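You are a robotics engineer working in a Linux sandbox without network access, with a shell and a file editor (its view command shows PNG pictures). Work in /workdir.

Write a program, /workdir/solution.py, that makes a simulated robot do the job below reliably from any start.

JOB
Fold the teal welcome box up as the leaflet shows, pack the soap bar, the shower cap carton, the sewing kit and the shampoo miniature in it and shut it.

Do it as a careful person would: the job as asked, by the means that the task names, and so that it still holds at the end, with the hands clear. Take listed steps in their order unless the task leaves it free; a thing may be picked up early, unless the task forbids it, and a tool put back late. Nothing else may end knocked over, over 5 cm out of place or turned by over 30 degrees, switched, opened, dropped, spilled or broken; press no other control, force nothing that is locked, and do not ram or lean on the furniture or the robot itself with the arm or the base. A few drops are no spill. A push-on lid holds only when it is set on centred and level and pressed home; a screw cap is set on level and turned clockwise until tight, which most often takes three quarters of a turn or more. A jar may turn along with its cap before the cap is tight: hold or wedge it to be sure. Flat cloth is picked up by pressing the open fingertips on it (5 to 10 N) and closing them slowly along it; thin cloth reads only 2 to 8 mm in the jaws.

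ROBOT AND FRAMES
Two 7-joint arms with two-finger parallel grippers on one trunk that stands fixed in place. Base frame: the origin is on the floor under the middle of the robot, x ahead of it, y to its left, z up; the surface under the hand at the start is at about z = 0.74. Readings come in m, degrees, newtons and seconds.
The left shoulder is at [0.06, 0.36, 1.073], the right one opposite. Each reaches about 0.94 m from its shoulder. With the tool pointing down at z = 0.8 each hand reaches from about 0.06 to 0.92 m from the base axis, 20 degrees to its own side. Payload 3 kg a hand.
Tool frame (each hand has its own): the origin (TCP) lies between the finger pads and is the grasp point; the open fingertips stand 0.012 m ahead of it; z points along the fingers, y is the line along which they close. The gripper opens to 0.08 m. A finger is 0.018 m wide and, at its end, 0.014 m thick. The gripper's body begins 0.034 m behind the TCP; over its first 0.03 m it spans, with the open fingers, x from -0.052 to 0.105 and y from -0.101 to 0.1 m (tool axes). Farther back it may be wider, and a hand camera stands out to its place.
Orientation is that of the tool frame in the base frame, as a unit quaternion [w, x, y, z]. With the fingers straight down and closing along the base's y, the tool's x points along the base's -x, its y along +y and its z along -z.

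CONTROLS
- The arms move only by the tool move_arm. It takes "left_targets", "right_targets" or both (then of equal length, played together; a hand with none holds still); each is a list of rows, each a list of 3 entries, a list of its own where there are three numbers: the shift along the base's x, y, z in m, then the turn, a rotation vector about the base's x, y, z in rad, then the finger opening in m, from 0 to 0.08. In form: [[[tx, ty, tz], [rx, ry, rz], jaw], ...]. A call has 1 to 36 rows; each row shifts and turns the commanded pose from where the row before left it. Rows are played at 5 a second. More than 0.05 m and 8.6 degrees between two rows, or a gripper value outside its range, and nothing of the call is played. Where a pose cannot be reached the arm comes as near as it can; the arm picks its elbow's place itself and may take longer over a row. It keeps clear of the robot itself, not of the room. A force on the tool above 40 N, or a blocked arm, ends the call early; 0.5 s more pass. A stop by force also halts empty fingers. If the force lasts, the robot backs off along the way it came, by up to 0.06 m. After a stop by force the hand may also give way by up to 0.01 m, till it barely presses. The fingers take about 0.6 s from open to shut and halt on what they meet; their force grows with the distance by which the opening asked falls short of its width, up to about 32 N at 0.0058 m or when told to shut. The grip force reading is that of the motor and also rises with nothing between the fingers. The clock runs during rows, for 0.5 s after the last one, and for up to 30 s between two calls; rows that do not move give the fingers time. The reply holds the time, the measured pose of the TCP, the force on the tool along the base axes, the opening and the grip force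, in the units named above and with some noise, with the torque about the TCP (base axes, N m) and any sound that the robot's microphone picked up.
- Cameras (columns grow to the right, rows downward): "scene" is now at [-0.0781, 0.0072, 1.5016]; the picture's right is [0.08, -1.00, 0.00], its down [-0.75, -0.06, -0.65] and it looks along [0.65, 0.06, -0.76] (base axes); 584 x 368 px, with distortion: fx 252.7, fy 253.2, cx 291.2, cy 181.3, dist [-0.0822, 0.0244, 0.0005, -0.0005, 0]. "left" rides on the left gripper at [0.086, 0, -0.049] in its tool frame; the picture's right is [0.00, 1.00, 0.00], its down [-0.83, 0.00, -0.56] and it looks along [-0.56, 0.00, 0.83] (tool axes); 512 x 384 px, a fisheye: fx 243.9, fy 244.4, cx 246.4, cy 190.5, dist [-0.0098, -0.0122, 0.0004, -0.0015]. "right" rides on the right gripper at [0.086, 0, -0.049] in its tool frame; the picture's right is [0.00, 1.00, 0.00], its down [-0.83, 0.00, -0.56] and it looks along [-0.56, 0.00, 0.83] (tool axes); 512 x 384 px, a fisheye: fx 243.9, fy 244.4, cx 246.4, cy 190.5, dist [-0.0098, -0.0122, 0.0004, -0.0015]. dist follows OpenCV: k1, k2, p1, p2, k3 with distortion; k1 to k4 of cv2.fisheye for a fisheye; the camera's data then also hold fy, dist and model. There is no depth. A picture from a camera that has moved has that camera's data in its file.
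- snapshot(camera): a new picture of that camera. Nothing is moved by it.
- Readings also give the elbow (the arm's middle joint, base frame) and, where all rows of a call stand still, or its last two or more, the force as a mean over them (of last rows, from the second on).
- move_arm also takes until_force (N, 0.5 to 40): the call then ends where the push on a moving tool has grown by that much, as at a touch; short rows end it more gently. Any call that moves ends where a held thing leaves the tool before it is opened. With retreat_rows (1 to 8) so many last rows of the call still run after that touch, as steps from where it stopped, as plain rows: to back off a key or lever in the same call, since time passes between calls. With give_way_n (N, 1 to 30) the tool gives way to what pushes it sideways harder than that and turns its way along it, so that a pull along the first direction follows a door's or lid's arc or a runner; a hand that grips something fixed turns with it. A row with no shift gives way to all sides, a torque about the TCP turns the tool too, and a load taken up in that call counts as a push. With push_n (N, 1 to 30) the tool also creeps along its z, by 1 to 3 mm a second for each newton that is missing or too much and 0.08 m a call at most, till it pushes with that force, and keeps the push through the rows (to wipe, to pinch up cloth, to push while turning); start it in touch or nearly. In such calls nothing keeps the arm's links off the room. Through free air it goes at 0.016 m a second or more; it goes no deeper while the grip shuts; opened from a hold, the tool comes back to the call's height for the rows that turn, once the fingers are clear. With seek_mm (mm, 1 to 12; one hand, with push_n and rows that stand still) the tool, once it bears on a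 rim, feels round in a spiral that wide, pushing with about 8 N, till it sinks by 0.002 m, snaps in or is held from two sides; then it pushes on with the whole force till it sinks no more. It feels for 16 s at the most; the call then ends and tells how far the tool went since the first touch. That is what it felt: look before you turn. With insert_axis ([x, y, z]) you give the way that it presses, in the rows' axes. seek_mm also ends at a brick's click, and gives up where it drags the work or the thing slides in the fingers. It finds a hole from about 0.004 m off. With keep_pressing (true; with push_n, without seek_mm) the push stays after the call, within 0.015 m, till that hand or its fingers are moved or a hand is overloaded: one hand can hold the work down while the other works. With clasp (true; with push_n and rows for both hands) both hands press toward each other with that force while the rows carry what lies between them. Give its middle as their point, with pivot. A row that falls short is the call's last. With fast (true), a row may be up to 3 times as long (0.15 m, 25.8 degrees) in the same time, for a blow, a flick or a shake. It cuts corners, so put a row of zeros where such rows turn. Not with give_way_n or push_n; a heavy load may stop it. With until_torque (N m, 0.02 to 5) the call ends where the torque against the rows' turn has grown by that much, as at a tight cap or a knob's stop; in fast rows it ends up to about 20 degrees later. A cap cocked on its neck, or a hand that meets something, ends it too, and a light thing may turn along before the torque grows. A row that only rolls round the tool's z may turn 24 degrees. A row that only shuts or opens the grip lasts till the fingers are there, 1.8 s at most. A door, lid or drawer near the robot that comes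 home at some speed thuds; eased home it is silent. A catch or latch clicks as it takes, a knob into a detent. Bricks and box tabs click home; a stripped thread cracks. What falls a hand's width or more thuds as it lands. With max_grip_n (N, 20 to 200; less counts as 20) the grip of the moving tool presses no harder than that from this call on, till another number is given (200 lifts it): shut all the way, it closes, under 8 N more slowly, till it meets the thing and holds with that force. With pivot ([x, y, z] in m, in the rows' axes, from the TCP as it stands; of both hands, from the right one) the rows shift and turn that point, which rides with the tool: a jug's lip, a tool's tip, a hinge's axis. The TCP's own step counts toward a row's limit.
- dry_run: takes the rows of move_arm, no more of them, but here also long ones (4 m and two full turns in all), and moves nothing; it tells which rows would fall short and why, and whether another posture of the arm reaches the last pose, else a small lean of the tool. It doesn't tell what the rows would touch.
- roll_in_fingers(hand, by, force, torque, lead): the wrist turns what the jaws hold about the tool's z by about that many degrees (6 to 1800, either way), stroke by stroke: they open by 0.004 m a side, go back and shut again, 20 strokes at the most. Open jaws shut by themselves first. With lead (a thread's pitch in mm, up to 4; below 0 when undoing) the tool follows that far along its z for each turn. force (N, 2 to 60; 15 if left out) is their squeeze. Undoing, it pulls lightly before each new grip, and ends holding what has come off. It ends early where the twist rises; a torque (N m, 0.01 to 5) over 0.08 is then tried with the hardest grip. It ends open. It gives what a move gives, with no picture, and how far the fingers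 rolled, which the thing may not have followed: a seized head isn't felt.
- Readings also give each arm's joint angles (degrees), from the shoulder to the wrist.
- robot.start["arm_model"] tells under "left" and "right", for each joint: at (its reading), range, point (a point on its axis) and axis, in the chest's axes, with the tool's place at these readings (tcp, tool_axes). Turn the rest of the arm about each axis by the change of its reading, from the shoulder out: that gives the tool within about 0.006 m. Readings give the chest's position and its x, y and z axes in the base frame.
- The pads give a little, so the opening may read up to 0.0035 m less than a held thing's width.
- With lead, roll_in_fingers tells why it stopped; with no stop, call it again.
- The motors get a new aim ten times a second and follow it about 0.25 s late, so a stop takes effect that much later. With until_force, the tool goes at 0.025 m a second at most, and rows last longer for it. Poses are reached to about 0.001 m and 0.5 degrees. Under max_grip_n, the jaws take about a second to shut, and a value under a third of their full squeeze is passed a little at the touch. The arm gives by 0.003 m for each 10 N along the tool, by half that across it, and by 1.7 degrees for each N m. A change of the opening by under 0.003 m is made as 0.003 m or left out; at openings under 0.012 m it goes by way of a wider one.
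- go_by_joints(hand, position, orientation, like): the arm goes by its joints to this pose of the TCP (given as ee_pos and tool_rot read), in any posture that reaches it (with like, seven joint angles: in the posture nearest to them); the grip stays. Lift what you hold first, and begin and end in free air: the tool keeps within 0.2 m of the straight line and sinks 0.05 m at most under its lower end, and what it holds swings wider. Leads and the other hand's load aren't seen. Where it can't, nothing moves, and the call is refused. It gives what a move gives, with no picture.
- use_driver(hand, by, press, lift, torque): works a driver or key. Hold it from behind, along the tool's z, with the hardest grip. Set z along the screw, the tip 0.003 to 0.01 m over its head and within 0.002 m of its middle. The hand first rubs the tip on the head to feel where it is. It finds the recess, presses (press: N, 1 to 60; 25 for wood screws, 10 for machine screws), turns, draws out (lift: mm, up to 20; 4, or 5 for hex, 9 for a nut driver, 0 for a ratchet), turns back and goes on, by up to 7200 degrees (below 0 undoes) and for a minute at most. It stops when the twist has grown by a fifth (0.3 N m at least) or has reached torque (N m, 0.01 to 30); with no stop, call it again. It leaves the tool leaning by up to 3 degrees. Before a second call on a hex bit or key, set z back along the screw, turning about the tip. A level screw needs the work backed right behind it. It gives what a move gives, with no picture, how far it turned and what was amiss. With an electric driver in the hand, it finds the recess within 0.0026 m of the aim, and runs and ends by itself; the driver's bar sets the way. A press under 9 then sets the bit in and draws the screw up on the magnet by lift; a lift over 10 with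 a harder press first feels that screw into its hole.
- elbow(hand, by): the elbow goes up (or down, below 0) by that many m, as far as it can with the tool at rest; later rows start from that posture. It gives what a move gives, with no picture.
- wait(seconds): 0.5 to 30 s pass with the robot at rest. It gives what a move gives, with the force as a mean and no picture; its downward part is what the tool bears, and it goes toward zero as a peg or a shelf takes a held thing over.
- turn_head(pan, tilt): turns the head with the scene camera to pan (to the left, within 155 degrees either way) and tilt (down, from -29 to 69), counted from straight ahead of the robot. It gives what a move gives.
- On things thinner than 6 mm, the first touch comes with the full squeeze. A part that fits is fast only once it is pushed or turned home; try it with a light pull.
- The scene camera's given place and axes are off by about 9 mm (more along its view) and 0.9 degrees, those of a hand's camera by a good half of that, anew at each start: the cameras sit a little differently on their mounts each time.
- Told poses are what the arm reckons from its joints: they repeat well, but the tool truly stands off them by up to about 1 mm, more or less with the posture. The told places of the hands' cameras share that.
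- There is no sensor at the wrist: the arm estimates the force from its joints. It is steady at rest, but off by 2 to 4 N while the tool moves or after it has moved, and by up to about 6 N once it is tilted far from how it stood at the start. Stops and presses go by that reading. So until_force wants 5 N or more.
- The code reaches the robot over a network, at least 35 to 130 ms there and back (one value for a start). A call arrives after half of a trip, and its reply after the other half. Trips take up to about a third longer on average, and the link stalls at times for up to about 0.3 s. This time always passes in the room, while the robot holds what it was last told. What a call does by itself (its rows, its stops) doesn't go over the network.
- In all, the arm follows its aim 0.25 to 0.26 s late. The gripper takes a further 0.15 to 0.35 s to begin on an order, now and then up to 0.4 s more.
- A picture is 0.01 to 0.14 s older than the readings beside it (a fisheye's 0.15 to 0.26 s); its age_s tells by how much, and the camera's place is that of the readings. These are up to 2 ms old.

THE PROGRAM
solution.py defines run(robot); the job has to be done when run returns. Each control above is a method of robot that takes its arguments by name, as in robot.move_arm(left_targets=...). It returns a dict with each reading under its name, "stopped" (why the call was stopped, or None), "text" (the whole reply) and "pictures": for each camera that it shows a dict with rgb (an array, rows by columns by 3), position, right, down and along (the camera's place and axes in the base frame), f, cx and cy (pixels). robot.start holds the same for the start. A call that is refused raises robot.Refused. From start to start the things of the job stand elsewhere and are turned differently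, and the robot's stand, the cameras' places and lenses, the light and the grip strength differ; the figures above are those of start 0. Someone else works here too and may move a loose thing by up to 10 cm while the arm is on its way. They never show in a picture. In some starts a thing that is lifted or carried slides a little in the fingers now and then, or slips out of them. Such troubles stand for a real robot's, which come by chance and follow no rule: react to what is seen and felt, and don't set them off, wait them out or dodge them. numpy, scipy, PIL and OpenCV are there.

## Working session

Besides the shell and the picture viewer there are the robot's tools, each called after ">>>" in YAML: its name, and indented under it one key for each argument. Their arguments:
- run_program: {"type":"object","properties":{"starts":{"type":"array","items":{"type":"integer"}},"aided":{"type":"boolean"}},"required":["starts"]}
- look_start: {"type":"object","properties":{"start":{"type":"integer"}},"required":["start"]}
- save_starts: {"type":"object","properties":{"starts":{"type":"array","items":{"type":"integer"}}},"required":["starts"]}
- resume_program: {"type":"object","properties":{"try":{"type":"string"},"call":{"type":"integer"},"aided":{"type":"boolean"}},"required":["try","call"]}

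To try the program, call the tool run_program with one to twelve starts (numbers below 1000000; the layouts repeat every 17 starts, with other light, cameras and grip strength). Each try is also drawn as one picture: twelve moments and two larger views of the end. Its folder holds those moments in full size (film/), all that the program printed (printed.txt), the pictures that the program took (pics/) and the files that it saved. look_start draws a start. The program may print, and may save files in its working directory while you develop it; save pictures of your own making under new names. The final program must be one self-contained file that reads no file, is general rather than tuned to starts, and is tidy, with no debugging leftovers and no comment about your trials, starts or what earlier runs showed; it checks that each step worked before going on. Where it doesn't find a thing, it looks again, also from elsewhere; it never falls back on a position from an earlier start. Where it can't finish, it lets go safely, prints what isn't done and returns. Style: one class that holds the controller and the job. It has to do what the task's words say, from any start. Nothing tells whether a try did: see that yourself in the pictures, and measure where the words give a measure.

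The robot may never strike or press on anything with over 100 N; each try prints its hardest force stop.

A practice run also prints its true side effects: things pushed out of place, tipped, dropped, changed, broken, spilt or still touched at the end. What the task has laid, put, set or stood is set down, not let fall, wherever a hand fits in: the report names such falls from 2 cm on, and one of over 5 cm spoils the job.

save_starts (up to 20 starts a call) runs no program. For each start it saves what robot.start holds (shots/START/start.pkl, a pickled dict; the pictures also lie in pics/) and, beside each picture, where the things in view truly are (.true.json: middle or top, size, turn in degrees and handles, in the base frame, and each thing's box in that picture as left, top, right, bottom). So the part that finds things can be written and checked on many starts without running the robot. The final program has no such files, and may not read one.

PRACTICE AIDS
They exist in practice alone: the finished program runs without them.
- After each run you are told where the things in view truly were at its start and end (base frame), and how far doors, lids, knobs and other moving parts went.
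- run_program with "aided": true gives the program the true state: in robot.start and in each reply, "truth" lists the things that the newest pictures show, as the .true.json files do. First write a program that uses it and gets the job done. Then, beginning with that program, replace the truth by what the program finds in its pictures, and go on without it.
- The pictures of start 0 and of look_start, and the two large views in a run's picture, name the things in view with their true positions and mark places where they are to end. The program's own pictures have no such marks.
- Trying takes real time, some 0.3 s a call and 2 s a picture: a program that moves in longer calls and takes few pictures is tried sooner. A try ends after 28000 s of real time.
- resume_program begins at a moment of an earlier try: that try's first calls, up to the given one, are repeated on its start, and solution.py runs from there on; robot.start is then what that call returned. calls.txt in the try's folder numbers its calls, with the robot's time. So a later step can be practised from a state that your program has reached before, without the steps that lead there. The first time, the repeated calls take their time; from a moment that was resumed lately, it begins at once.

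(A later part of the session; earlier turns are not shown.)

```bash
cd /workdir && sed -n 330,760p final.py
```

```text
    # ---- box frame

    def world(self, x, y, z):
        return np.r_[self.box[:2], self.table] + rot('z', self.box[2]) @ np.array([x, y, z], float)

    def local(self, p):
        return rot('z', self.box[2]).T @ (p - np.r_[self.box[:2], self.table])

    def at(self, xyz, az, lean=0., spin=0., inward=0., jaw=None):
        """Fingers down with the hand's top leaning toward az, where spin 0 has the camera. The point of the fingertips' plane that lies
        `inward` of the tool's axis, away from az, comes to xyz."""
        leaning = rot('z', self.box[2] + az) @ rot('y', lean)
        return self.world(*xyz) - leaning @ [-inward, 0, -TIP], leaning @ rot('z', spin) @ FLIP, jaw

    # ---- seeing

    def trace_blank(self):
        """Points along all panels' outlines with their outward normals, and a raster of which panel lies where."""
        self.raster = np.full((600, 600), -1, np.int32)
        rows = []
        for k, (_, _, _, outline) in enumerate(PANELS.values()):
            outline = np.array(outline, float)
            cv2.fillPoly(self.raster, [np.int32((outline[:, ::-1] + 300) * 16)], k, shift=4)
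            way = np.sign(cv2.contourArea(np.float32(outline), True))
            for a, b in zip(outline, np.roll(outline, -1, 0)):
                n = int(np.ceil(np.linalg.norm(b - a) / 5))
                rows += [(*(a + (b - a) * (i + 0.5) / n), 0, *(way * unit(b - a)[::-1] * [1, -1]), 0, k) for i in range(n)]
        self.rim, self.normal, owner = np.hsplit(np.array(rows), [3, 6])
        self.owner = np.int32(owner[:, 0])
        neighbour = self.panel_at(self.rim + 2 * self.normal)
        self.cut, self.crease = neighbour < 0, np.maximum(neighbour, self.owner)
        self.rim += 1.2 * self.normal * ~self.cut[:, None]

    def panel_at(self, points):
        cells = np.int32(np.clip(points[..., :2] + 300.5, 0, 599))
        return self.raster[cells[..., 0], cells[..., 1]]

    def frames(self, x):
        """Each panel's rotation and shift from the flat blank to the base frame; x holds the box's pose and then the panels' angles."""
        turns = Rotation.from_rotvec([np.r_[ray(az - 90), 0] * a for (_, _, az, _), a in zip(PANELS.values(), x[3:])], degrees=True).as_matrix()
        R, t = {None: rot('z', x[2])}, {None: np.r_[x[:2], self.table + 1.5]}
        for (name, (parent, crease, _, _)), turn in zip(PANELS.items(), turns):
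            R[name] = R[parent] @ turn
            t[name] = t[parent] + (R[parent] - R[name])[:, :2] @ crease
        return np.array([R[name] for name in NAMES]), np.array([t[name] for name in NAMES])

    def edges(self, x, pic):
        """The rim points where the picture should turn from teal to something else: their panels, their places on these, their
        pixels and the direction of that turn."""
        R, t = self.frames(x)
        eye = np.einsum('kij,ki->kj', R, pic['origin'] - t)
        sight = eye[self.owner] - self.rim
        open_cut = self.cut & ((sight * self.normal).sum(1) > 0.25 * np.linalg.norm(sight, axis=1))
        near, far = np.flatnonzero(self.cut | (x[3 + self.crease] > 45) & (sight[:, 2] < 0)), np.flatnonzero(open_cut)
        k = np.r_[near, far]
        face = np.sign(np.r_[sight[near, 2:], -sight[far, 2:]]) * [0, 0, 1.5]
        owner, spots = self.owner[k], self.rim[k] + face + 0.5 * open_cut[k, None] * self.normal[k]
        points, along, outward = (np.einsum('nij,nj->ni', R[owner], v) + t[owner] for v in (
            spots, spots + np.cross(self.normal[k], [0, 0, 1]), spots + np.where(open_cut[k, None], -face, self.normal[k])))
        ends = np.einsum('kij,nki->nkj', R, points[:, None] - t) - eye
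        reach = -eye[:, 2] / ends[..., 2]
        hit = self.panel_at(eye + reach[..., None] * ends) == np.arange(len(NAMES))
        hidden = (hit & (reach > 0) & (reach < 0.985) & (owner[:, None] != np.arange(len(NAMES)))).any(1)
        pixels = project(pic, points)
        across = (project(pic, along) - pixels)[:, ::-1] * [1, -1]
        across *= np.sign((across * (project(pic, outward) - pixels)).sum(1, keepdims=True))
        keep = ~hidden & (np.linalg.norm(across, axis=1) > 0.2) & (sample(pic['valid'], pixels[None])[0] > 0.99)
        return owner[keep], spots[keep], pixels[keep], across[keep]

    def contrast(self, image, pixels, across, offsets):
        """How much the image falls off across the edges, at these offsets from them."""
        across = across / np.linalg.norm(across, axis=1, keepdims=True)
        points = pixels[:, None] + across[:, None] * np.array(offsets)[:, None]
        return sum(side * sample(image, points + (across[:, ::-1] * [k, -k] - 1.2 * side * across)[:, None])
                   for side in (1, -1) for k in (-2, 0, 2)) / 3

    def silhouette(self, x, pic):
        R, t = self.frames(x)
        points = np.einsum('nij,nj->ni', R[self.owner], self.rim) + t[self.owner]
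        return np.split(project(pic, points), np.flatnonzero(np.diff(self.owner)) + 1)

    def overlap(self, x, pics):
        return sum(coverage(pic['teal'], self.silhouette(x, pic)) for pic in pics)

    def likeness(self, x, pics):
        total = self.overlap(x, pics)
        for pic in pics:
            _, _, pixels, across = self.edges(x, pic)
            if len(pixels):
                total += 3 * np.clip(self.contrast(pic['teal'], pixels, across, [-1.5, 0, 1.5]).max(1), 0, 0.8) @ np.linalg.norm(across, axis=1)
        return total

    def adjust(self, h, x, pics, spread):
        """Least squares on the edges for the box's pose, the panels' angles and the camera's mount; also counts the edge points found."""
        x = prior = np.r_[x, self.mount.get(h, np.zeros(6))]
        known = np.diag(1. / np.square([*spread, *([0.4] * 3 + [0.08] * 3 if h in self.mount else [2.5, 2.5, 5.5] + [0.14] * 3)]))
        for span in (8, 6, 5, 4, 3, 3, 2.5, 2.5):
            offsets = np.arange(-span, span + 0.1, 0.25)
            A, b, found = known.copy(), known @ (prior - x), []
            nudged = [x, *(x + 0.01 * np.eye(len(x)))]
            frames = [self.frames(y) for y in nudged]
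            for pic in pics:
                owner, spots, pixels, across = self.edges(x, mounted(pic, x[-6:]))
                if not len(pixels):
                    continue
                contrast, fine = (self.contrast(pic[kind], pixels, across, offsets) for kind in ('teal', 'dye'))
                best = np.argmax(contrast * np.exp(-0.5 * (offsets / span) ** 2), 1)
                near = abs(offsets - offsets[best, None]) < 2.1
                peak = np.maximum(fine - 0.6 * (fine * near).max(1, keepdims=True), 1e-6) * near
                miss = peak @ offsets / peak.sum(1)
                strength = np.clip(contrast[np.arange(len(best)), best] - 0.35, 0, 0.6) / 0.6
                weight = strength / (1 + (3 * miss / span) ** 2) / 2.5
                moved = np.array([project(mounted(pic, y[-6:]), np.einsum('nij,nj->ni', R[owner], spots) + t[owner])
                                  for y, (R, t) in zip(nudged, frames)])
                J = np.einsum('kni,ni->nk', moved[1:] - moved[0], across / np.linalg.norm(across, axis=1, keepdims=True)) / 0.01
                A, b = A + J.T * weight @ J, b + J.T * weight @ miss
                found.append((strength > 0.3) & (abs(miss) < 1.5))
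            x = x + np.linalg.solve(A, b)
        return x[:-6], x[-6:], sum(f.sum() for f in found)

    def misfit(self, x, pic):
        """How many pixels well within the box's silhouette, or next to it, have the wrong colour: their shares of the silhouette."""
        mask = filled(pic['teal'].shape, self.silhouette(x, pic))
        depth = ndimage.distance_transform_edt(mask) - ndimage.distance_transform_edt(1 - mask)
        inner, outer = (depth > 2) & (depth < 10) & (pic['valid'] > 0), (depth < -2) & (depth > -10) & (pic['valid'] > 0)
        return [(pic['teal'][ring] * sign > 0).sum() / (ring.sum() + 1) for ring, sign in ((inner, -1), (outer, 1))]

    def search(self, pics):
        """The pose of the box that suits the pictures best, wherever it lies on the table."""
        teal = sum(sample(pic['teal'], project(pic, np.dstack([GRID, np.full(MAP_CELLS, self.table)]))) for pic in pics) > 0
        labels, _ = ndimage.label(ndimage.binary_opening(teal, iterations=4))
        sizes = np.bincount(labels.ravel())[1:] * CELL ** 2
        starts = [np.r_[GRID[labels == k + 1].mean(0) - 30 * ray(yaw + 90), yaw, list(self.angle.values())]
                  for k in np.flatnonzero(sizes > 12000) for yaw in range(0, 360, 30)]
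        if not starts:
            return None
        steps = np.eye(len(starts[0]))[:3] * [[12], [12], [8]]
        return max((climb(lambda x: self.overlap(x, pics), x, steps, 3) for x in starts), key=lambda found: found[1])[0][:3]

    def fit(self, h, pics, pose, names=()):
        """Finds the box near the pose, with the named panels at any angle; tells whether the pictures bear that out."""
        if pose is None:
            return False
        seen = [mounted(pic, self.mount.get(h, np.zeros(6))) for pic in pics]

        def slid(x):
            return climb(lambda x: self.overlap(x, seen), x, np.eye(len(x))[:3] * [[8], [8], [4]])[0]

        def folded(x):
            for group, angles in scans(names):
                trials = np.tile(x, (len(angles), 1))
                trials[:, [3 + NAMES.index(name) for name in group]] = angles
                x = max(trials, key=lambda x: self.likeness(x, seen))
            return x

        x = np.r_[pose, list(self.angle.values())]
        x = folded(slid(max(folded(slid(x)), folded(x), key=lambda x: self.likeness(slid(x), seen))))
        spread = [20, 20, 10] + [15 if name in names else 0.01 if name in ('base', 'wall top', 'inner wall') else 2.5 if abs(a) > 3 else 0.3
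                                 for name, a in self.angle.items()]
        x, mount, found = self.adjust(h, x, pics, spread)
        misfit = np.mean([self.misfit(x, mounted(pic, mount)) for pic in pics], 0)
        if found < 30 * len(pics) or misfit[0] > 0.5 or misfit[1] > 0.3:
            return False
        self.box, self.angle = x[:3], dict(zip(NAMES, x[3:]))
        self.mount.setdefault(h, mount)
        return True

    def picture(self, camera):
        return self.develop(camera, self.robot.snapshot(camera=camera)['pictures'][camera])

    def develop(self, camera, pic):
        """Adds the camera's frame, the colours as logarithms of red and blue over green with white at zero, and how teal each pixel is."""
        rgb = np.float32(pic['rgb'])
        colour = np.log((rgb[..., ::2] + 8) / (rgb[..., 1:2] + 8))
        card = (colour[..., 0] < -0.3) & (abs(colour[..., 1]) < 0.2) & (rgb[..., 1] > 70)
        if card.sum() > self.white.get(camera, (0, 300))[1]:
            self.white[camera] = np.median(colour[card], 0) - np.float32(TEAL), card.sum()
        colour -= self.white.get(camera, (0, 0))[0]
        valid = np.float32(ndimage.minimum_filter(ndimage.maximum_filter(rgb.max(2), 5), 15, mode='constant') > 16)
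        return dict(pic, origin=np.array(pic['position']) * 1000, axes=np.transpose([pic['right'], pic['down'], pic['along']]),
                    colour=colour, valid=valid, teal=np.clip((-colour[..., 0] - 0.12) / 0.3, -1, 1),
                    dye=(rgb[..., 1] + 8) * (1 - np.exp(colour[..., 0] - WOOD[0])))

    def view(self, h, xy, bearing, away, height=160):
        """A picture of xy, with the camera at about this bearing and distance from it, or as nearly so as there is room."""
        choices = itertools.product((0, 25, -25, 50, -50, 180, 155, -155, 130, -130), (0, 22, -22, 44, -44), (0, -60, 60, 120))
        for turn, twist, more in sorted(choices, key=lambda c: 50 * abs(sin(c[0])) + abs(c[0]) / 9 + 0.6 * abs(c[1]) + 0.35 * abs(c[2])):
            spot = xy + (away + more) * ray(bearing + turn) - 86 * ray(bearing + turn + twist)
            pose = np.r_[spot, self.table + height], rot('z', bearing + turn + twist) @ FLIP, 80
            if (np.linalg.norm(spot - self.pos(OTHER[h])[:2]) > 250 and self.clearance('tall', spot) > 125 and self.clearance('edge', spot) > -90
                    and self.room(h, [pose]) > 8):
                with contextlib.suppress(RuntimeError):
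                    self.hover(h, pose)
                    return self.picture(h)
        raise RuntimeError('the %s camera could not be brought over the work' % h)

    def locate(self, h, *names):
        """Measures the box's pose and the named panels' angles, from across their crease and from along it. A camera's first look
        has more views, which tell how it sits on its mount."""
        for turn in (0, 45, -45):
            creases = [PANELS[name][1:3] for name in names or ['back wall']]
            xy, bearing = self.world(*np.mean([crease for crease, _ in creases], 0), 0)[:2], self.box[2] + creases[0][1] + turn
            views = [(0, 170, 160), (90, 110, 160)] if h in self.mount else [(0, 170, 160), (120, 110, 230), (240, 130, 170)]
            pics = [self.view(h, xy, bearing + more, away, height + 60 * ('lid' in names)) for more, away, height in views]
            if self.fit(h, pics, self.box, names) or self.fit(h, pics, self.search(pics), names):
                return
        raise RuntimeError('the box was not recognised')

    def patches(self, pic, name):
        """The hulls of the patches that have a thing's colour and stand out from their surroundings, for warmer and colder light."""
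        own, colours = ITEMS[name][2], (TEAL, WOOD, TRAY, *(item[2] for item in ITEMS.values()))
        for warmth in (0, 1, 2, -1):
            colour = cv2.blur(pic['colour'], (3, 3)) - warmth * np.float32([0.012, -0.03])
            nearest = np.min([np.linalg.norm(colour - other, axis=2) for other in colours], 0)
            mask = (np.linalg.norm(colour - own, axis=2) <= np.minimum(nearest, 0.22)) & (pic['rgb'].max(2) > 45)
            labels = ndimage.label(ndimage.binary_opening(mask, np.ones((3, 3))), np.ones((3, 3)))[0]
            for k in 1 + np.flatnonzero(np.bincount(labels.ravel())[1:] > 60):
                hull = cv2.convexHull(np.float32(np.argwhere(labels == k)[:, ::-1]))
                blob = filled(mask.shape, [hull])
                rim = cv2.dilate(blob, None, iterations=4) > cv2.dilate(blob, None, iterations=2)
                if rim.any() and np.percentile(np.linalg.norm(colour[rim] - np.median(colour[labels == k], 0), axis=1), 30) > 0.07:
                    yield hull

    def spot(self, h, pic, name, near):
        """A thing's place, its turn and the height of its underside, or None if the picture does not show it near that point."""
        length, width = ITEMS[name][:2]
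        pic = mounted(pic, self.mount[h])
        cells = project(pic, np.dstack([GRID, np.full(MAP_CELLS, self.table + ITEM_HEIGHT)]))
        corners = np.array([(x, y) for x in (-0.5, 0, 0.5) for y in (-0.5, 0, 0.5)]) * [length, width]

        def match(x):
            points = [np.c_[placed(corners, x[:3]), np.full(len(corners), self.table + x[3] + z)] for z in (0, ITEM_HEIGHT)]
            outline = cv2.convexHull(np.float32(project(pic, np.vstack(points))))
            shared = cv2.intersectConvexConvex(outline, hull)[0]
            return shared / (cv2.contourArea(outline) + cv2.contourArea(hull) - shared) * (-3 < x[3] < 45)

        found, best = None, 0.62
        for hull in self.patches(pic, name):
            inside = sample(filled(pic['teal'].shape, [hull]), cells) > 0
            if not (0.5 < inside.sum() * CELL ** 2 / (length * width) < 4 and np.linalg.norm(GRID[inside].mean(0) - near) < 200
                    and self.maps['edge'][inside].min() > -25 and self.maps['tall'][inside].mean() > 0):
                continue
            x = max((np.r_[GRID[inside].mean(0), yaw, 3.5] for yaw in range(0, 180, 15)), key=match)
            sight = pic['origin'] - [*x[:2], self.table + 12]
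            steps = np.r_[np.diag([4, 4, 8, 0])[:3], [np.r_[6 * sight[:2] / sight[2], 0, 6]]]
            x, share = climb(match, x, steps, 5)
            if x[3] < 12:
                x, share = climb(match, x + steps[3] * (3.5 - x[3]) / 6, steps[:3] / 2)
            else:
                share -= 0.04
            if share > best:
                found, best = x, share
        return found

    def seek(self, name):
        """Looks for a thing where it was last, then on the tray, in the box and all over the table; also gives the things around it."""
        tray = GRID.reshape(-1, 2)[np.argmin(np.where(self.maps['tall'] > 0, self.maps['things'], 0))]
        table = GRID[10::40, 20::40][self.maps['edge'][10::40, 20::40] > 0]
        last = self.seen.get(name, tray)
        for k, xy in enumerate([last, last, tray, tray, self.box[:2], *sorted(table, key=lambda xy: np.linalg.norm(xy - last))]):
            h = 'left' if xy[1] > -270 else 'right'
            boxed = np.linalg.norm(xy - self.box[:2]) < 100
            self.park(OTHER[h])
            with contextlib.suppress(RuntimeError):
                pic = self.view(h, xy, 180 + SIGN[h] * 70 * (k % 2), 60 if boxed else 120, 160 - 25 * (k % 2))
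                item = self.spot(h, pic, name, xy)
                if boxed and not self.fit(h, [pic], self.box):
                    self.locate(h)
                if item is not None:
                    others = {other: self.spot(h, pic, other, xy) for other in ITEMS if other != name}
                    others = {other: pose for other, pose in others.items() if pose is not None}
                    self.seen.update({thing: pose[:2] for thing, pose in {name: item, **others}.items()})
                    return item, others
        raise RuntimeError('the %s was not found' % name)

    def chart(self, pic, pose):
        """Maps the distances to the table's edge, to whatever lies on it and to what stands at its rim; pic shows the blank at pose."""
        pixels = project(pic, np.dstack([GRID + pose[:2] - self.box[:2], np.full(MAP_CELLS, self.table)]))
        warmth, light = sample(pic['colour'], pixels) @ [1, -1], sample(pic['rgb'], pixels).sum(2)
        gap = CELL * ndimage.distance_transform_edt(1 - filled(MAP_CELLS, [(placed(mirrored(HALF_BLANK), self.box) - MAP_CORNER)[:, ::-1] / CELL]))
        near = (gap > 15) & (gap < 60)
        wood = ndimage.binary_opening((warmth > 0.62 * np.median(warmth[near])) & (light > 0.5 * np.median(light[near])), iterations=3)
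        labels = ndimage.label(wood | (gap < 12))[0]
        wood &= labels == labels[gap == 0][0]
        table = filled(MAP_CELLS, [cv2.convexHull(np.int32(np.argwhere(wood)[:, ::-1]))])
        things = ndimage.binary_opening((table > 0) & ~wood & (gap > 12), iterations=5)
        labels = ndimage.label(things)[0]
        rim = ndimage.binary_dilation(table == 0, iterations=3, border_value=1) & (GRID[..., 0] > pose[0])
        for name, free in (('edge', ndimage.binary_erosion(table, iterations=4)), ('things', ~things),
                           ('tall', ~(things & np.isin(labels, labels[rim])))):
            self.maps[name] = CELL * (ndimage.distance_transform_edt(free) - ndimage.distance_transform_edt(~free))

    def clearance(self, name, points):
        cells = np.clip(np.int32((points - MAP_CORNER) / CELL + 0.5), 0, np.subtract(MAP_CELLS, 1))
        return self.maps[name][cells[..., 0], cells[..., 1]]

    def crowding(self, name, points, poses, margin):
        """How far the worst of the box-frame points falls short of the margin in a map, for each of the box poses."""
        return np.maximum(0, margin - self.clearance(name, placed(points, poses)).min(-1))

    # ---- handling card

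    def hold(self, h, xy, az, lean=30, jaw=70, force=26, z=3, push=0):
        """Presses the card on the table with the fingertips' outer edges at xy, and pushes it away from az."""
        def pose(height):
            return self.at((*xy, z + height), az, lean, 0, -8.7, jaw)

        self.travel(h, pose(9))
        self.play({h: [pose(-4)]}, step=2)
        for _ in range(6):
            miss = self.force(h) - np.r_[push * ray(self.box[2] + az), force]
            if np.linalg.norm(miss) < 4:
                break
            self.shift(h, np.clip(miss * [0.25, 0.25, 0.33], -5, 5), step=2)
            if self.pos(h)[2] < pose(-6)[0][2]:
                raise RuntimeError('the %s hand slid off what it was to hold' % h)

    def release(self, h, height=80):
        self.play({h: [(self.pos(h) + [0, 0, 2], None, None)]}, step=6)
        self.shift(h, [0, 0, height])

    def fold_panel(self, h, hinge, az, length, start, angle, push):
        """One finger pins the card behind the crease while the other's pad takes the panel from start to angle."""
        out = np.r_[ray(az), 0]
        flat = not start
        crease = heel = min(64, (76 if flat else 89 if start < 40 else 82) - length * cos(start))
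        overlap = 1.7 if flat else min(length * sin(start) - 2, 11)
        jaw = heel + length - FINGER if flat else 80
        level, bias = 0, np.array([0., 0, -7])

        def brush(r, z):
            return self.at(np.r_[hinge, z + FINGER * sin(4)] + out * r, az, 4, spin, -jaw / 2, jaw)

        def pose(lean, width, load=1.):
            p, R, _ = self.at(np.r_[hinge, 3 + level] - out * heel, az, lean, spin, width / 2 + FINGER)
            return p + load * bias, R, jaw

        def edge(a, slack=0.):
            """The lean and the opening that hold the panel at a."""
            r, z = crease + length * cos(a) + 1.5 * sin(a), length * sin(a) - (0 if flat else 1.5 + 1.5 * cos(a))
            lean = np.degrees(np.arctan2(z, r) - np.arcsin(overlap / np.hypot(r, z)))
            way = max(a, 90 + lean)
            r, z = r - overlap * cos(way), z - overlap * sin(way)
            return -np.degrees(np.arctan2(z, r)), min(np.hypot(r, z) - FINGER + slack, 80)

        def free(a, slack=0., load=1.):
            lean, width = edge(a, slack)
            return pose(lean, width, load)[:2] + (width,)

        def move(track, gain=0.2):
            self.follow(h, track, step=2, turn=1.5, max_grip_n=20)
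            miss = self.force(h) - rot('z', self.box[2]) @ (push * out + [0, 0, 21 if flat else 18])
            bias[:] += np.clip(gain * miss * [0.6, 0.6, 1], -3, 3)

        def dwell(lean, width, load=1.):
            return [pose(lean + d, width, load) for d in (0.1, -0.1, 0.1, 0)]

        rooms = {}
        for spin in (90, -90):
            rooms[spin] = self.room(h, [pose(edge(a)[0], edge(a)[1]) for a in (start, min(angle, 110))]) - cos(self.box[2] + az + spin)
        spin = max(rooms, key=rooms.get)
        if flat:
            self.travel(h, brush(length + 7, 4), pose(*edge(angle)))
            self.play({h: [brush(length + 7, -2.5)]}, step=2)
            level = self.pos(h)[2] - brush(0, 0)[0][2]
            self.play({h: [brush(length + 7, level + 1), brush(length + 1, level + 0.7), brush(length - 3, level + 0.7)]}, step=2)
            if push < 5:
                self.box[:2] = self.world(*(-3 * out))[:2]
            lean = 1.8
            move([pose(2.5, jaw, 0), pose(lean, jaw)], 0.35)
        else:
            lean = edge(start)[0]
            self.travel(h, pose(lean, jaw, -1), pose(*edge(min(angle, 110))))
            move([pose(lean, jaw)], 0.35)
        if start < 40:
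            for _ in range(6):
                move([pose(lean, self.width(h) - 1)], 0.35)
                jaw -= 3.01
                move(dwell(lean, self.width(h) - 1))
                if self.squeeze(h) > (6 if flat else 2):
                    break
            crease += self.width(h) - edge(start)[1] - (0 if flat else 1)
            top = min(angle, 40)
            angles = start + (top - start) * np.linspace(0, 1, round((top - start) / 4.4) + 1) ** 0.8
            for a0, a in zip(angles, angles[1:]):
                track = []
                if self.squeeze(h) - 2.5 * (edge(a0)[1] - edge(a)[1]) < (5 if flat else 1):
                    jaw -= 3.01
                    track = dwell(*edge(a0))[:3]
                move(track + [pose(*edge(a))])
                if flat and self.squeeze(h) < 1.5:
                    raise RuntimeError('the edge slipped off the pad')
        if flat:
            self.wait(6)
            lean, jaw = edge(angle)[0], self.width(h)
            track = []
            for load in (0.8, 0.5):
                jaw = min(jaw + 3.01, 80)
                track += dwell(lean, jaw, load)
            self.play({h: track + [pose(lean, jaw, -0.5)]}, step=3)
        else:
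            for part in np.array_split(np.linspace(max(start, 40), angle, 5 + int(angle - max(start, 40)) // 3)[1:], 4):
                move([free(a) for a in part])
            self.wait(10)
            rest = 0.55 * angle
            back = [free(a) for a in np.linspace(angle, rest, 12)[1:]]
            self.play({h: back + [free(rest, 4, 0.9), free(rest, 8, 0.7), free(rest, 8, 0.5), free(rest, 8, 0)]}, step=5)

    def set_panel(self, h, name, goal, hinge, az, length, push=8):
        """Works a panel until it stands at the goal by itself; a crease keeps about 0.6 of the angle that it was held at."""
        for tries_left in range(8, -1, -1):
            start = self.angle[name] if length * sin(self.angle[name]) > 3.8 else 0
            if start >= goal - 5:
                return
            if not tries_left:
                raise RuntimeError('the %s does not stay up' % name)
            angle = 38 if not start else 98 if start < 25 and length > 40 else (goal + 4 * (start > 0.8 * goal)) / 0.585
            with reported(name):
                self.fold_panel(h, hinge, az, length, start, angle, push)
            self.locate(h, name)

    def workplace(self, s=0):
        """The pose nearest to the handiest one that leaves room for the work, and for raising side s if that is given."""
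        shifts = np.moveaxis(np.mgrid[-40:81:5, -70:41:5, 0:1], 0, -1).reshape(-1, 3)
        poses = WORKPLACE + shifts
        table = mirrored([(96, 59), (96, -59), (146, 165), (9, 262), (9, -168)]) + [(160 * s, 0)]
        low = mirrored(HALF_BLANK + [(20, -180), (160, -80)])
        high = mirrored([(193, 133), (193, 197), (240, 73), (240, -73), (101, 300)])
        stretch = np.maximum(0, np.linalg.norm(poses[:, :2] - SHOULDER, axis=1) - 760) * (not s)
        cost = (self.crowding('edge', table, poses, 12 if s else 0) ** 2 + self.crowding('things', low, poses, 12) ** 2
```

```bash
cd /workdir && sed -n 760,1270p final.py
```

```text
        cost = (self.crowding('edge', table, poses, 12 if s else 0) ** 2 + self.crowding('things', low, poses, 12) ** 2
                + self.crowding('tall', high, poses, 15) ** 2 + 4 * stretch ** 2 + (0.01 if s else 0.15) * (shifts ** 2).sum(1))
        return poses[np.argmin(cost)]

    def route(self, s, goal):
        """Box poses from here to the goal that keep clear: a slide, a turn about the blank's middle, and a slide."""
        here, there = placed([(0, 45)], [self.box, goal])[:, 0]
        turn = wrap(goal[2] - self.box[2])
        t = np.linspace(0, 1, 21)
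        routes = []
        for way in (turn, turn - np.copysign(360, turn)):
            yaw = self.box[2] + way * np.interp(t, [0.2, 0.8], [0, 1])
            for via in there + np.moveaxis(np.mgrid[-120:121:30, -150:121:30], 0, -1).reshape(-1, 2):
                middle = np.transpose([np.interp(t, [0, 0.2, 0.8, 1], [a, b, b, c]) for a, b, c in zip(here, via, there)])
                routes.append(np.c_[middle - 45 * ray(yaw + 90).T, yaw])
        routes = np.array(routes)
        hand = [(197 * s, 32), (197 * s, -32), (96 * s, 115), (96 * s, -115)]
        cost = (self.crowding('things', mirrored(HALF_BLANK), routes, 25) ** 2 + self.crowding('tall', hand, routes, 25) ** 2
                + 0.1 * self.crowding('edge', [(0, 45)], routes, 120) ** 2).sum(1)
        return routes[np.argmin(cost + np.linalg.norm(np.diff(routes, axis=1), axis=2).sum(1))]

    def astray(self, goal, slack):
        return np.linalg.norm(goal[:2] - self.box[:2]) > slack or abs(wrap(goal[2] - self.box[2])) > 0.4 * slack

    def slide(self, s, goal, slack, *panels):
        """Takes the box by its upright side s and slides it to the goal, with a new grip where the wrist's turn runs out."""
        h, az = 'right', 90 - 90 * s

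        def track(spin):
            poses = [(np.r_[placed([(96.5 * s, 0)], pose)[0], self.table + 25 + TIP], rot('z', pose[2] + az + spin) @ FLIP, None) for pose in route]
            return [(poses[0][0] - [0, 0, 3], poses[0][1], None)] + poses + [(poses[-1][0] - [0, 0, 3], poses[-1][1], None)]

        for tries_left in range(5, -1, -1):
            if not self.astray(goal, slack):
                return
            if not tries_left:
                raise RuntimeError('the box could not be brought to a handy place')
            route = self.route(s, goal)
            while len(route) > 8 and max(self.room(h, track(spin)) for spin in (90, -90)) < 4:
                route = route[:-3]
            poses = max(track(90), track(-90), key=lambda poses: self.room(h, poses))
            self.travel(h, poses[0][:2] + (36,), *poses)
            self.grip(h, 0, max_grip_n=20)
            if 1.2 < self.width(h) < 5 and self.play({h: poses}, step=15, turn=5):
                self.box = route[-1]
            self.grip(h, 36)
            self.locate(h, *panels)

    def put_back(self):
        """Returns a box that has crept away under the work to where both hands reach it well."""
        self.park('left')
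        with reported('box'):
            self.slide(1, self.workplace(), 20)
        self.park('right')

    def fold_ear(self, h, s, t, angle):
        """Sweeps an ear round its crease with the shut fingers; s and t are the signs of its x and y."""
        def pose(a, z):
            face = np.clip(a + 25, -10, 120)
            az = np.degrees(np.arctan2(t * sin(face), s * cos(face)))
            return self.at((s * (97.5 - 40 * sin(a)), t * (56 + 40 * cos(a)), z), az, np.interp(a, [0, 90], [8, 15]), 0, 0, 0)

        sweep = [pose(a, np.interp(a, [-10, 70, angle], [9, 16, 7])) for a in np.linspace(-65, angle, 26)]
        self.travel(h, *sweep[::5])
        self.follow(h, sweep, step=8)
        self.wait(10)
        self.follow(h, [pose(a, 7) for a in np.linspace(angle, 50, 6)[1:]] + [pose(50, 70)], step=12)

    def front(self, q, lean, inward, jaw):
        """A pose at the front wall's middle, jaws across it; q is the distance out from its crease and the height."""
        return self.at((0, -59.2 - q[0], q[1]), -90, lean, self.front_spin, inward, jaw)

    def face(self, wall, bend, s, top=None):
        """The point of the inner wall's outer face at s from its crease, for the front wall's angle and the bend beyond it."""
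        top = max(bend / 2, bend - 14) if top is None else top
        return [0, 1.5] + 41 * ray(wall) + 6.9 * ray(wall + top) + s * ray(wall + bend) + 1.5 * ray(wall + bend - 90)

    def break_front(self):
        """With the base held down, a leaning pad lifts the kinked front by its edge, so that the lowest crease gives."""
        wall, bend = self.angle['front wall'], self.angle['wall top'] + self.angle['inner wall']
        overlap = min(45.8 * sin(bend) + 41 * sin(wall) - 2.4, 18)

        def lift(more_wall, more_bend, lean, spent, gap):
            a, b = wall + more_wall, bend + more_bend
            return self.front(self.face(a, b, 38.9, bend + more_bend / 2) - (overlap - spent) * ray(max(90 - lean, a + b)) + [gap, 0], lean, -20, 40)

        rise = [lift(*row) for row in ((0, 0, 10, 0, 8), (0, 0, 10, 0, -2), (7, 9, 18, 1, -2), (14, 18, 25, 2, -1.5), (25, 18, 25, 2, -1),
                                       (40, 18, 25, 0, 0), (58, 18, 25, -4, 0))]
        self.travel('left', *rise[::3])
        for pose in rise[1:]:
            self.follow('left', [pose], step=4)
        self.wait(6)
        self.follow('left', [lift(40, 14, 25, 0, 0), lift(25, 8, 25, 0, 12)], step=6)

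    def raise_front(self):
        """Pushes the front up with the back of a finger, then lays the inner wall over with the fingertips."""
        h = 'left'
        wall, bend = self.angle['front wall'], self.angle['wall top'] + self.angle['inner wall']

        def behind(wall, bend, lean, gap=0):
            return self.front(self.face(wall, bend, 38.9) - 8 * ray(max(90, wall + bend)) + [gap, 0], lean, 20.5, 13)

        rise = [behind(wall, bend, 15, 12), behind(wall + 10, bend + 12, 15), behind(max(wall + 10, 70), bend + 20, 18), behind(88, 50, 20),
                behind(92, 55, 22)]
        self.hover(h, *rise[::2], self.front((-4, 6), -12, 0, 0))
        self.hold('right', (0, 88), 90)
        self.follow(h, rise[:1], step=20)
        self.follow(h, rise, step=5)
        self.follow(h, [self.front(self.face(91, bend, 33, top) - [0, down], 89 - bend, 20.5, 13)
                        for top, bend, down in ((42, 68, 1), (50, 78, 3), (58, 88, 5))], step=3)
        for row in ((86, 21, 2, 0, 14), (92, 23, 10, 0, 14), (105, 25, 10, 1, 7)):
            self.straddle(*row)

    def catch_front(self):
        """Takes up a front that has sprung open: the outer finger pushes it upright, then the inner one comes down on the inner wall."""
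        wall = min(self.angle['front wall'], 60)
        reach = max(self.face(wall, self.angle['wall top'], 0, self.angle['wall top'])[0], 41 * cos(wall) + 2)
        rise = [self.front(q, 30, -40, 80) for q in ((reach + 10, 12), (reach - 10, 12), (12, 18), (1, 27))]
        self.hover('left', *rise[::3], self.front((-4, 6), -12, 0, 0))
        self.hold('right', (0, 88), 90)
        self.follow('left', rise[:1], step=15)
        self.follow('left', rise, step=4, turn=2)
        for lean, jaw in ((30, 70), (30, 60), (30, 51), (31, 42), (25, 39), (20, 36)):
            self.pinch((1, 27), lean, -jaw / 2, jaw)

    def straddle(self, bend, s, lean, down, clear):
        """One finger bears on the inner wall at s from its crease while the other stays clear outside the front wall."""
        q = self.face(91, bend, s, 90)
        jaw = (clear - q[0]) / cos(lean)
        self.pinch(q - [0, down], lean, jaw / 2, jaw)

    def pinch(self, q, lean, inward, jaw, most=20):
        """A step of the fingers at the front, with time for the jaws to follow. Card that gives under the grip ends a call early."""
        track, blocked = [self.front(q, lean + d, inward, jaw) for d in (0.1, -0.1, 0.1, 0)], 0
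        while not self.play({'left': track}, step=3, max_grip_n=most):
            blocked += 1 if 'held thing' in self.last['text'] else 4
            if blocked > 7:
                self.grip('left', 80)
                raise RuntimeError('the fingers were stopped at the front wall')

    def lock_front(self, short):
        """Pinches the inner wall shut at its foot, then pushes it down until both tabs click into their slots. Leaning outward in the
        pinch lifts tabs that drag on the base. A front that was rolled before is taken short, as it slips sooner from the inner finger."""
        h = 'left'
        self.straddle(120, 28 - short, 8, 1, 4 - short / 2)
        self.release('right')
        self.park('right')
        self.straddle(135, 31 - short, 4, 1, 3 - short / 2)
        self.straddle(142, 36 - short, 0, 1, 3 - short / 2)
        for jaw, z in ((31 - 0.62 * short, 8), (27.9, 4.5), (24, 4.5), (20, 4.5), (16, 4.5), (12, 4.5), (0, 5)):
            self.pinch((1.5 - max(jaw, 10), z), 0, max(jaw, 10) / 2, jaw, 200 if jaw < 25 else 20)
        for lean in (5, 10, 0, -6, 6, 12, 0):
            if self.width(h) > 13:
                self.pinch((-6, 5.5), lean, 0, 0, 200)
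        for _ in range(6):
            if self.clicks < 2 and self.width(h) < 14:
                self.grip(h, 17)
                self.play({h: [self.front((-3.4, 13), 0, 0, None)]}, step=3)
                self.grip(h, 0, max_grip_n=20)
                for z, lean in ((7, 0), (6, -4), (5, -8), (4, -12)):
                    if self.clicks < 2:
                        self.pinch((-3.4, z), lean, 0, 0)
        self.play({h: [self.front((-3.4, 11), 0, 0, 0)]}, step=3)
        self.grip(h, 80)

    def take(self, name, item, across, size, margin):
        """Brings a hand's open fingers down round a thing; gives that hand and its pose over the box, or None if they land on something."""
        x, y, az = ITEMS[name][3]

        def grasp(z, jaw=None):
            return np.r_[item[:2], self.table + item[3] + z + TIP], rot('z', item[2] + across + flip) @ FLIP, jaw

        def inside(z):
            return self.at((*([x, y] - 19 * ray(az)), z), az, 0, across + spin)

        options = {}
        for h, flip, spin in itertools.product(HANDS, (0, 180), (90, -90)):
            turn = abs(wrap(self.box[2] + az + spin - item[2] - flip))
            options[h, flip, spin] = self.room(h, [grasp(6), inside(10)]) - turn / 30 + 15 * (h == 'left')
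        h, flip, spin = max(options, key=options.get)
        self.park(OTHER[h])
        self.travel(h, grasp(50, size + 2 * margin), grasp(6), inside(10))
        close = self.spot(h, self.picture(h), name, item[:2])
        if close is not None and np.linalg.norm(close[:2] - item[:2]) < 9 and abs(sin(close[2] - item[2])) < 0.3:
            item = np.r_[close[:2], item[2] + wrap(2 * (close[2] - item[2])) / 2, close[3]]
        elif np.linalg.norm(item[:2] - self.doubted) > 5:
            self.doubted = item[:2]
            raise RuntimeError('it is not where it was')
        self.follow(h, [grasp(50), grasp(24)])
        return (h, inside(55)) if self.play({h: [grasp(5.5)]}, step=3, until_force=10) else None

    def carry(self, name, item, others):
        """Takes a thing by its width, or by its length where others lie too near, and sets it down in the box short of its place."""
        length, width = ITEMS[name][:2]

        def leeway(across, size, margin):
            fingers = [(x, s * (size / 2 + margin + y)) for x in (-9, 0, 9) for y in (0, FINGER) for s in (1, -1)]
            fingers = placed(fingers, item[:3] + [0, 0, across])
            return min([2] + [(abs((fingers - pose[:2]) @ rot('z', pose[2])[:2, :2]) - np.divide(ITEMS[other][:2], 2)).max(1).min()
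                              for other, pose in others.items()])

        grips = [(across, size, margin) for margin in (8, 3.5) for across, size in ((0, width), (90, length)) if not across or 'shampoo' not in name]
        for across, size, margin in sorted(grips, key=lambda grip: -leeway(*grip)):
            if taken := self.take(name, item, across, size, margin):
                break
        else:
            raise RuntimeError('the fingers found no room beside it')
        h, (end, R, _) = taken
        self.grip(h, 0, max_grip_n=20)
        way = end[:2] - item[:2]
        near = item[:2] + way * max(0, 1 - 170 / np.linalg.norm(way))
        level = self.table + TIP + max(38, item[3] + 17)
        try:
            for pose in (np.r_[item[:2], level], None, None), (np.r_[near, level], R, None), (np.r_[near, end[2]], R, None), (end, R, None):
                for tries_left in range(3, -1, -1):
                    if abs(self.width(h) - size) > 5 or not tries_left:
                        raise RuntimeError('it was missed or lost, or the hand was stopped')
                    if self.play({h: [pose]}, step=20):
                        break
                    self.wait(1.5)
        finally:
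            self.seen[name] = self.pos(h)[:2]
            self.set_down(h)

    def set_down(self, h):
        """Lowers what the hand holds until it rests, lets go and lifts clear."""
        if self.width(h) > 8:
            for z, step in ((24, 5), (14, 2), (7.5, 1.5)):
                self.shift(h, [0, 0, min(0, self.table + TIP + z - self.p[h][2])], step=step, until_force=7)
            self.grip(h, min(self.width(h) + 8, 80))
        self.shift(h, [0, 0, 50], max_grip_n=200)

    def push(self, name, back, aside):
        """Pushes a thing on to its place with the shut fingers; it lies back from that place and aside of it."""
        _, width, _, (x, y, az) = ITEMS[name]

        def track(spin):
            return [self.at((*([x, y] - (width / 2 + gap) * ray(az) - aside * ray(az + 90)), z), az, 0, spin, 0, 0)
                    for gap, z in ((back + 22, 30), (back + 22, 9), (13, 9), (19, 9), (19, 70))]

        h, spin = max(itertools.product(HANDS, (90, -90)), key=lambda way: min(self.room(way[0], track(way[1])), 12) + (way[0] == 'left'))
        poses = track(spin)
        self.park(OTHER[h])
        self.travel(h, *poses)
        self.follow(h, poses[1:2], step=4, until_force=10)
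        self.follow(h, poses[2:], step=5)
        self.seen[name] = self.world(x, y, 0)[:2]

    def lid(self, t, r, above=0.):
        """The point at r along the lid and above its outer face, as y and z, when it has swung by t in all."""
        bend = max(min(t / 2, 10), t - 90)
        return [59.1, 1.5] + 40.9 * ray(t - bend) + r * ray(t) + above * ray(t - 90)

    def follow_held(self, track):
        """The right hand follows the track bit by bit, and goes back if the left loses the box, before that tips over."""
        for k in range(0, len(track), 2):
            self.follow('right', track[k:k + 2])
            if self.force('left')[2] < 7:
                self.follow('right', track[max(k - 3, 0):k + 2][::-1])
                raise RuntimeError('the box slipped from under the left hand')

    def swing_lid(self, aim):
        """The right hand raises the lid by its flap, then pushes it over; the left holds the front wall, first by its outer corner, then
        on its top at aim. With the right's rear finger as a stop behind the box, the left tucks the flap in, whose spring keeps it shut."""
        h = 'right'

        def clamp(t, jaw=None):
            flap = 75 - t / 4
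            return self.at((0, *(self.lid(t, 108.4) + 12 * ray(t + flap))), 90, 90 - t - flap, spin, 0, jaw)

        def push(t):
            if t < 72:
                return self.at((0, *(self.lid(t, 109.9, 1.5) - 20 * ray(72))), 90, 37, spin, 40, 52)
            if t < 143:
                return self.at((0, *self.lid(t, np.interp(t, [72, 100, 143], [90, 85, 56]), 1.5)), 90, 37, spin, 40, 52)
            return self.at((0, *self.lid(t, 42, 1.5)), 90, 37, spin, 26, 52)

        def pivot(lean):
            return self.at((0, 61.6, 27), 90, lean, spin, -26, 52)

        def tuck(y, z):
            return self.at((0, y, z), -90, 45, 0, 8.7, 50)

        def path():
            return [clamp(0, 40), clamp(65), push(30), push(90), push(160), pivot(22)]

        rooms = {}
        for spin in (90, -90):
            rooms[spin] = self.room(h, path())
        spin = max(rooms, key=rooms.get)
        low, R, _ = push(30)
        low = low + rot('z', self.box[2]) @ [0, 25, 0]
        self.park(h)
        if self.angle['back wall'] + self.angle['lid'] < 28:
            self.hold('left', (-45, -66.3), -90, lean=35, jaw=50, force=24, z=40.3, push=6)
            self.travel(h, *path())
            self.grip(h, 0, max_grip_n=20)
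            if not 1.2 < self.width(h) < 6:
                raise RuntimeError('the lid flap was missed')
            self.follow_held([clamp(t) for t in range(5, 66, 5)])
            self.wait(8)
            self.follow(h, [clamp(t) for t in range(60, 29, -5)])
            self.grip(h, 52)
            self.shift(h, self.ori(h) @ [0, 0, -35])
            self.follow(h, [(low + [0, 0, 80], R, None)])
            self.release('left')
        else:
            self.hover(h, (low, R, 52), *path()[2:])
        self.hold('left', (0, aim), -90, lean=45, jaw=50, force=22, z=45, push=2)
        self.follow(h, [(low + [0, 0, 80], R, None), (low, R, None)])
        self.follow_held([push(t) for t in (*range(30, 143, 4), 145, 148)])
        self.release('left', 0)
        self.follow('left', [tuck(-90, 75), tuck(-90, 100)])
        self.follow(h, [push(t) for t in (152, 156, 158)])
        self.follow('left', [tuck(-74, 95), tuck(-59, 79)], step=10)
        self.follow('left', [tuck(-56.5, 76), tuck(-48.5, 69.5), tuck(-42.7, 67.6), tuck(-38.5, 67.6)], step=2)
        self.play({h: [pivot(lean) for lean in (35, 33, 31, 29)], 'left': [tuck(-39, 64.6), tuck(-39.5, 62.6)]})
        self.follow('left', [tuck(-50, 62.6)], step=2)
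        self.follow('left', [tuck(-110, 115)])
        self.follow(h, [pivot(lean) for lean in (27, 25, 23)])
        self.shift(h, rot('z', self.box[2]) @ [0, 5, 16], step=2)
        self.park(h)

    def press_lid(self):
        """Presses the lid's edge down; where the fingertips get down to the front wall's top, they press that level as well."""
        self.angle['lid flap'] = 86
        self.travel('left', self.at((0, -59, 66), -90, 0, 0, -8.7, 70))
        self.shift('left', [0, 0, -24], step=2, until_force=15)
        flush = self.pos('left')[2] < self.table + TIP + 48.5
        if flush:
            self.hold('left', (0, -60), -90, lean=0, z=45)
        self.release('left')
        return flush

    def let_go(self):
        """Opens the jaws a little where they hold something, then takes both hands up and away."""
        for h in HANDS:
            self.loosen(h)
            self.release(h)
        for h in HANDS + HANDS:
            with contextlib.suppress(RuntimeError):
                self.park(h)

    # ---- the job

    def survey(self):
        for h in HANDS:
            self.park(h)
        for pan, tilt in ((None, None), (0, 45), (-25, 45), (25, 45)):
            if pan is not None:
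                self.last = self.robot.turn_head(pan=pan, tilt=tilt)
            pic = self.picture('scene')
            self.box = pose = self.search([pic])
            if pose is not None:
                self.chart(pic, pose)
                self.locate('right')
                self.chart(pic, pose)
                return
        raise RuntimeError('the box is not in sight')

    def raise_sides(self):
        def hindrance(h, side):
            s = SIGN[side]
            room = max(self.room(h, [self.at((x * s, 0, 3), 90 - 90 * s, lean, spin, 45) for x, lean in ((72, 4), (40, -8), (40, -33))])
                       for spin in (90, -90))
            return (self.crowding('edge', [(160 * s, 0)], self.box, 15) + self.crowding('things', [(170 * s, 0)], self.box, 20)
                    + self.crowding('tall', [(207 * s, 32), (207 * s, -32), (96 * s, 115), (96 * s, -115)], self.box, 40)
                    + 3 * max(0, 12 - room) + 8 * (h == 'left') - 10 * self.angle[side + ' side'] - s)

        todo = list(SIGN)
        while todo:
            h, side = min(itertools.product(HANDS, todo), key=lambda choice: hindrance(*choice))
            s = SIGN[side]
            todo.remove(side)
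            self.park(OTHER[h])
            if h == 'left':
                self.locate(h)
            self.set_panel(h, side + ' side', 91, (96.5 * s, 0), 90 - 90 * s, 41.2, push=4)
            self.park('left')
            self.slide(s, self.workplace(-s * len(todo)), 12, side + ' side')
        self.park('right')
        self.locate('left')
        self.park('left')

    def fold_ears(self):
        for h, end, t, angle, y, lean in (('right', 'back', 1, 122, -128, 15), ('left', 'front', -1, 124, 140, 30)):
            names = {'%s %s ear' % (side, end): s for side, s in SIGN.items()}
            for more in (0, 5, 10, None):
                todo = [name for name in names if self.angle[name] < (78 if t > 0 else 82)]
                if not todo:
                    break
                if more is None:
                    raise RuntimeError('the %s does not stay in' % todo[0])
                self.park(h)
                self.hold(OTHER[h], (0, y), -90 * t, lean)
                for name in todo:
                    self.fold_ear(h, names[name], t, angle + more)
                self.release(OTHER[h])
                self.park(OTHER[h])
                self.locate(h, *todo)

    def roll_front(self):
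        """The front is kinked at the wall's top, so that a pad gets under its edge, then raised, rolled over and locked."""
        self.front_spin = min((90, -90), key=lambda spin: cos(self.box[2] - 90 + spin))
        for tries_left in range(9, -1, -1):
            if self.angle['front wall'] >= 15:
                break
            if not tries_left:
                raise RuntimeError('the front wall does not rise')
            kinked = 1.9 * self.angle['front wall'] + self.angle['wall top'] + 0.85 * self.angle['inner wall'] > 9.5
            self.hover('left', self.front((110, 130), 6, 0, 40))
            self.hold('right', (0, 35 if kinked else 140), 90, jaw=40 if kinked else 70)
            with reported('front wall'):
                self.break_front() if kinked else self.fold_panel('left', (0, -100.2), -90, 45.8, 0, 40, 8)
            self.release('right')
            self.park('right')
            self.locate('left', *['front wall'] * int(kinked), 'wall top')
        sprung = self.angle['wall top'] + self.angle['inner wall'] > 70
        self.catch_front() if sprung else self.raise_front()
        self.angle.update({name: 90 for name in NAMES if name.endswith('side')})
        self.lock_front(5 * sprung)
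        if self.clicks < 2:
            raise RuntimeError('the tabs did not click')
        self.angle.update(dict.fromkeys(('front wall', 'wall top', 'inner wall', 'left front ear', 'right front ear'), 90.))

    def raise_lid_rim(self):
        self.park('left')
        self.locate('right')
        for side, s in SIGN.items():
            self.set_panel('right', side + ' lid wing', 93, (92.5 * s, 165), 90 - 90 * s, 32.2)
        self.set_panel('right', 'lid flap', 55, (0, 208.4), 90, 31.6)
        self.put_back()

    def pack(self):
        for name, (_, _, _, (x, y, az)) in ITEMS.items():
            for tries_left in range(7, -1, -1):
                item, others = self.seek(name)
                lies = self.local(np.r_[item[:2], 0])
                back, aside, _ = rot('z', -az) @ ([x, y, 0] - lies)
                in_line = item[3] < 8 and abs(aside) < 14 and -15 < back < 32 and abs(cos(item[2] - self.box[2] - az)) < 0.45
                if in_line and back < 6 or tries_left < 3 and abs(lies[0]) < 80 and abs(lies[1]) < 42 and item[3] < 23:
                    break
                if not tries_left:
                    raise RuntimeError('the %s is not in the box' % name)
                with reported(name):
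                    self.push(name, back, aside) if in_line else self.carry(name, item, others)
        self.park('right')
        self.locate('left')

    def shut(self):
        for tries_left in range(3, -1, -1):
            if self.angle['back wall'] + self.angle['lid'] > 160:
                flush = self.press_lid()
                self.locate('left', 'back wall', 'lid')
                if flush and self.angle['back wall'] + self.angle['lid'] > 176:
                    return self.park('left')
            elif tries_left:
                if self.angle['back wall'] + self.angle['lid'] < 60 and self.astray(self.workplace(), 30):
                    self.put_back()
                    self.locate('left')
                self.swing_lid(next(self.aims))
                self.locate('left', 'back wall', 'lid')
        raise RuntimeError('the lid does not stay shut')

    def run(self):
        """Does the steps in turn. After a trouble it lets go, looks at the panels that were in hand and takes the step up again."""
        steps = [('find the box', self.survey, None),
                 ('raise the sides', self.raise_sides, ['left side', 'right side']),
                 ('turn the ears in', self.fold_ears, []),
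                 ('roll the front wall over', self.roll_front, ['front wall', 'wall top', 'inner wall']),
                 ("raise the lid's wings and flap", self.raise_lid_rim, []),
                 ('pack the four things', self.pack, []),
                 ('shut the lid', self.shut, ['back wall', 'lid'])]
        for k, (title, step, panels) in enumerate(steps):
            for attempt in range(4):
                try:
                    if attempt and panels is not None:
                        self.locate('left', *panels)
                    step()
                    break
                except Exception as trouble:
                    print('Trouble while trying to %s: %s.' % (title, trouble))
                    self.let_go()
            else:
                print('Not done: %s.' % ', '.join(title for title, _, _ in steps[k:]))
                return
        print('The box is folded, packed and shut.')


def run(robot):
    Job(robot).run()
```

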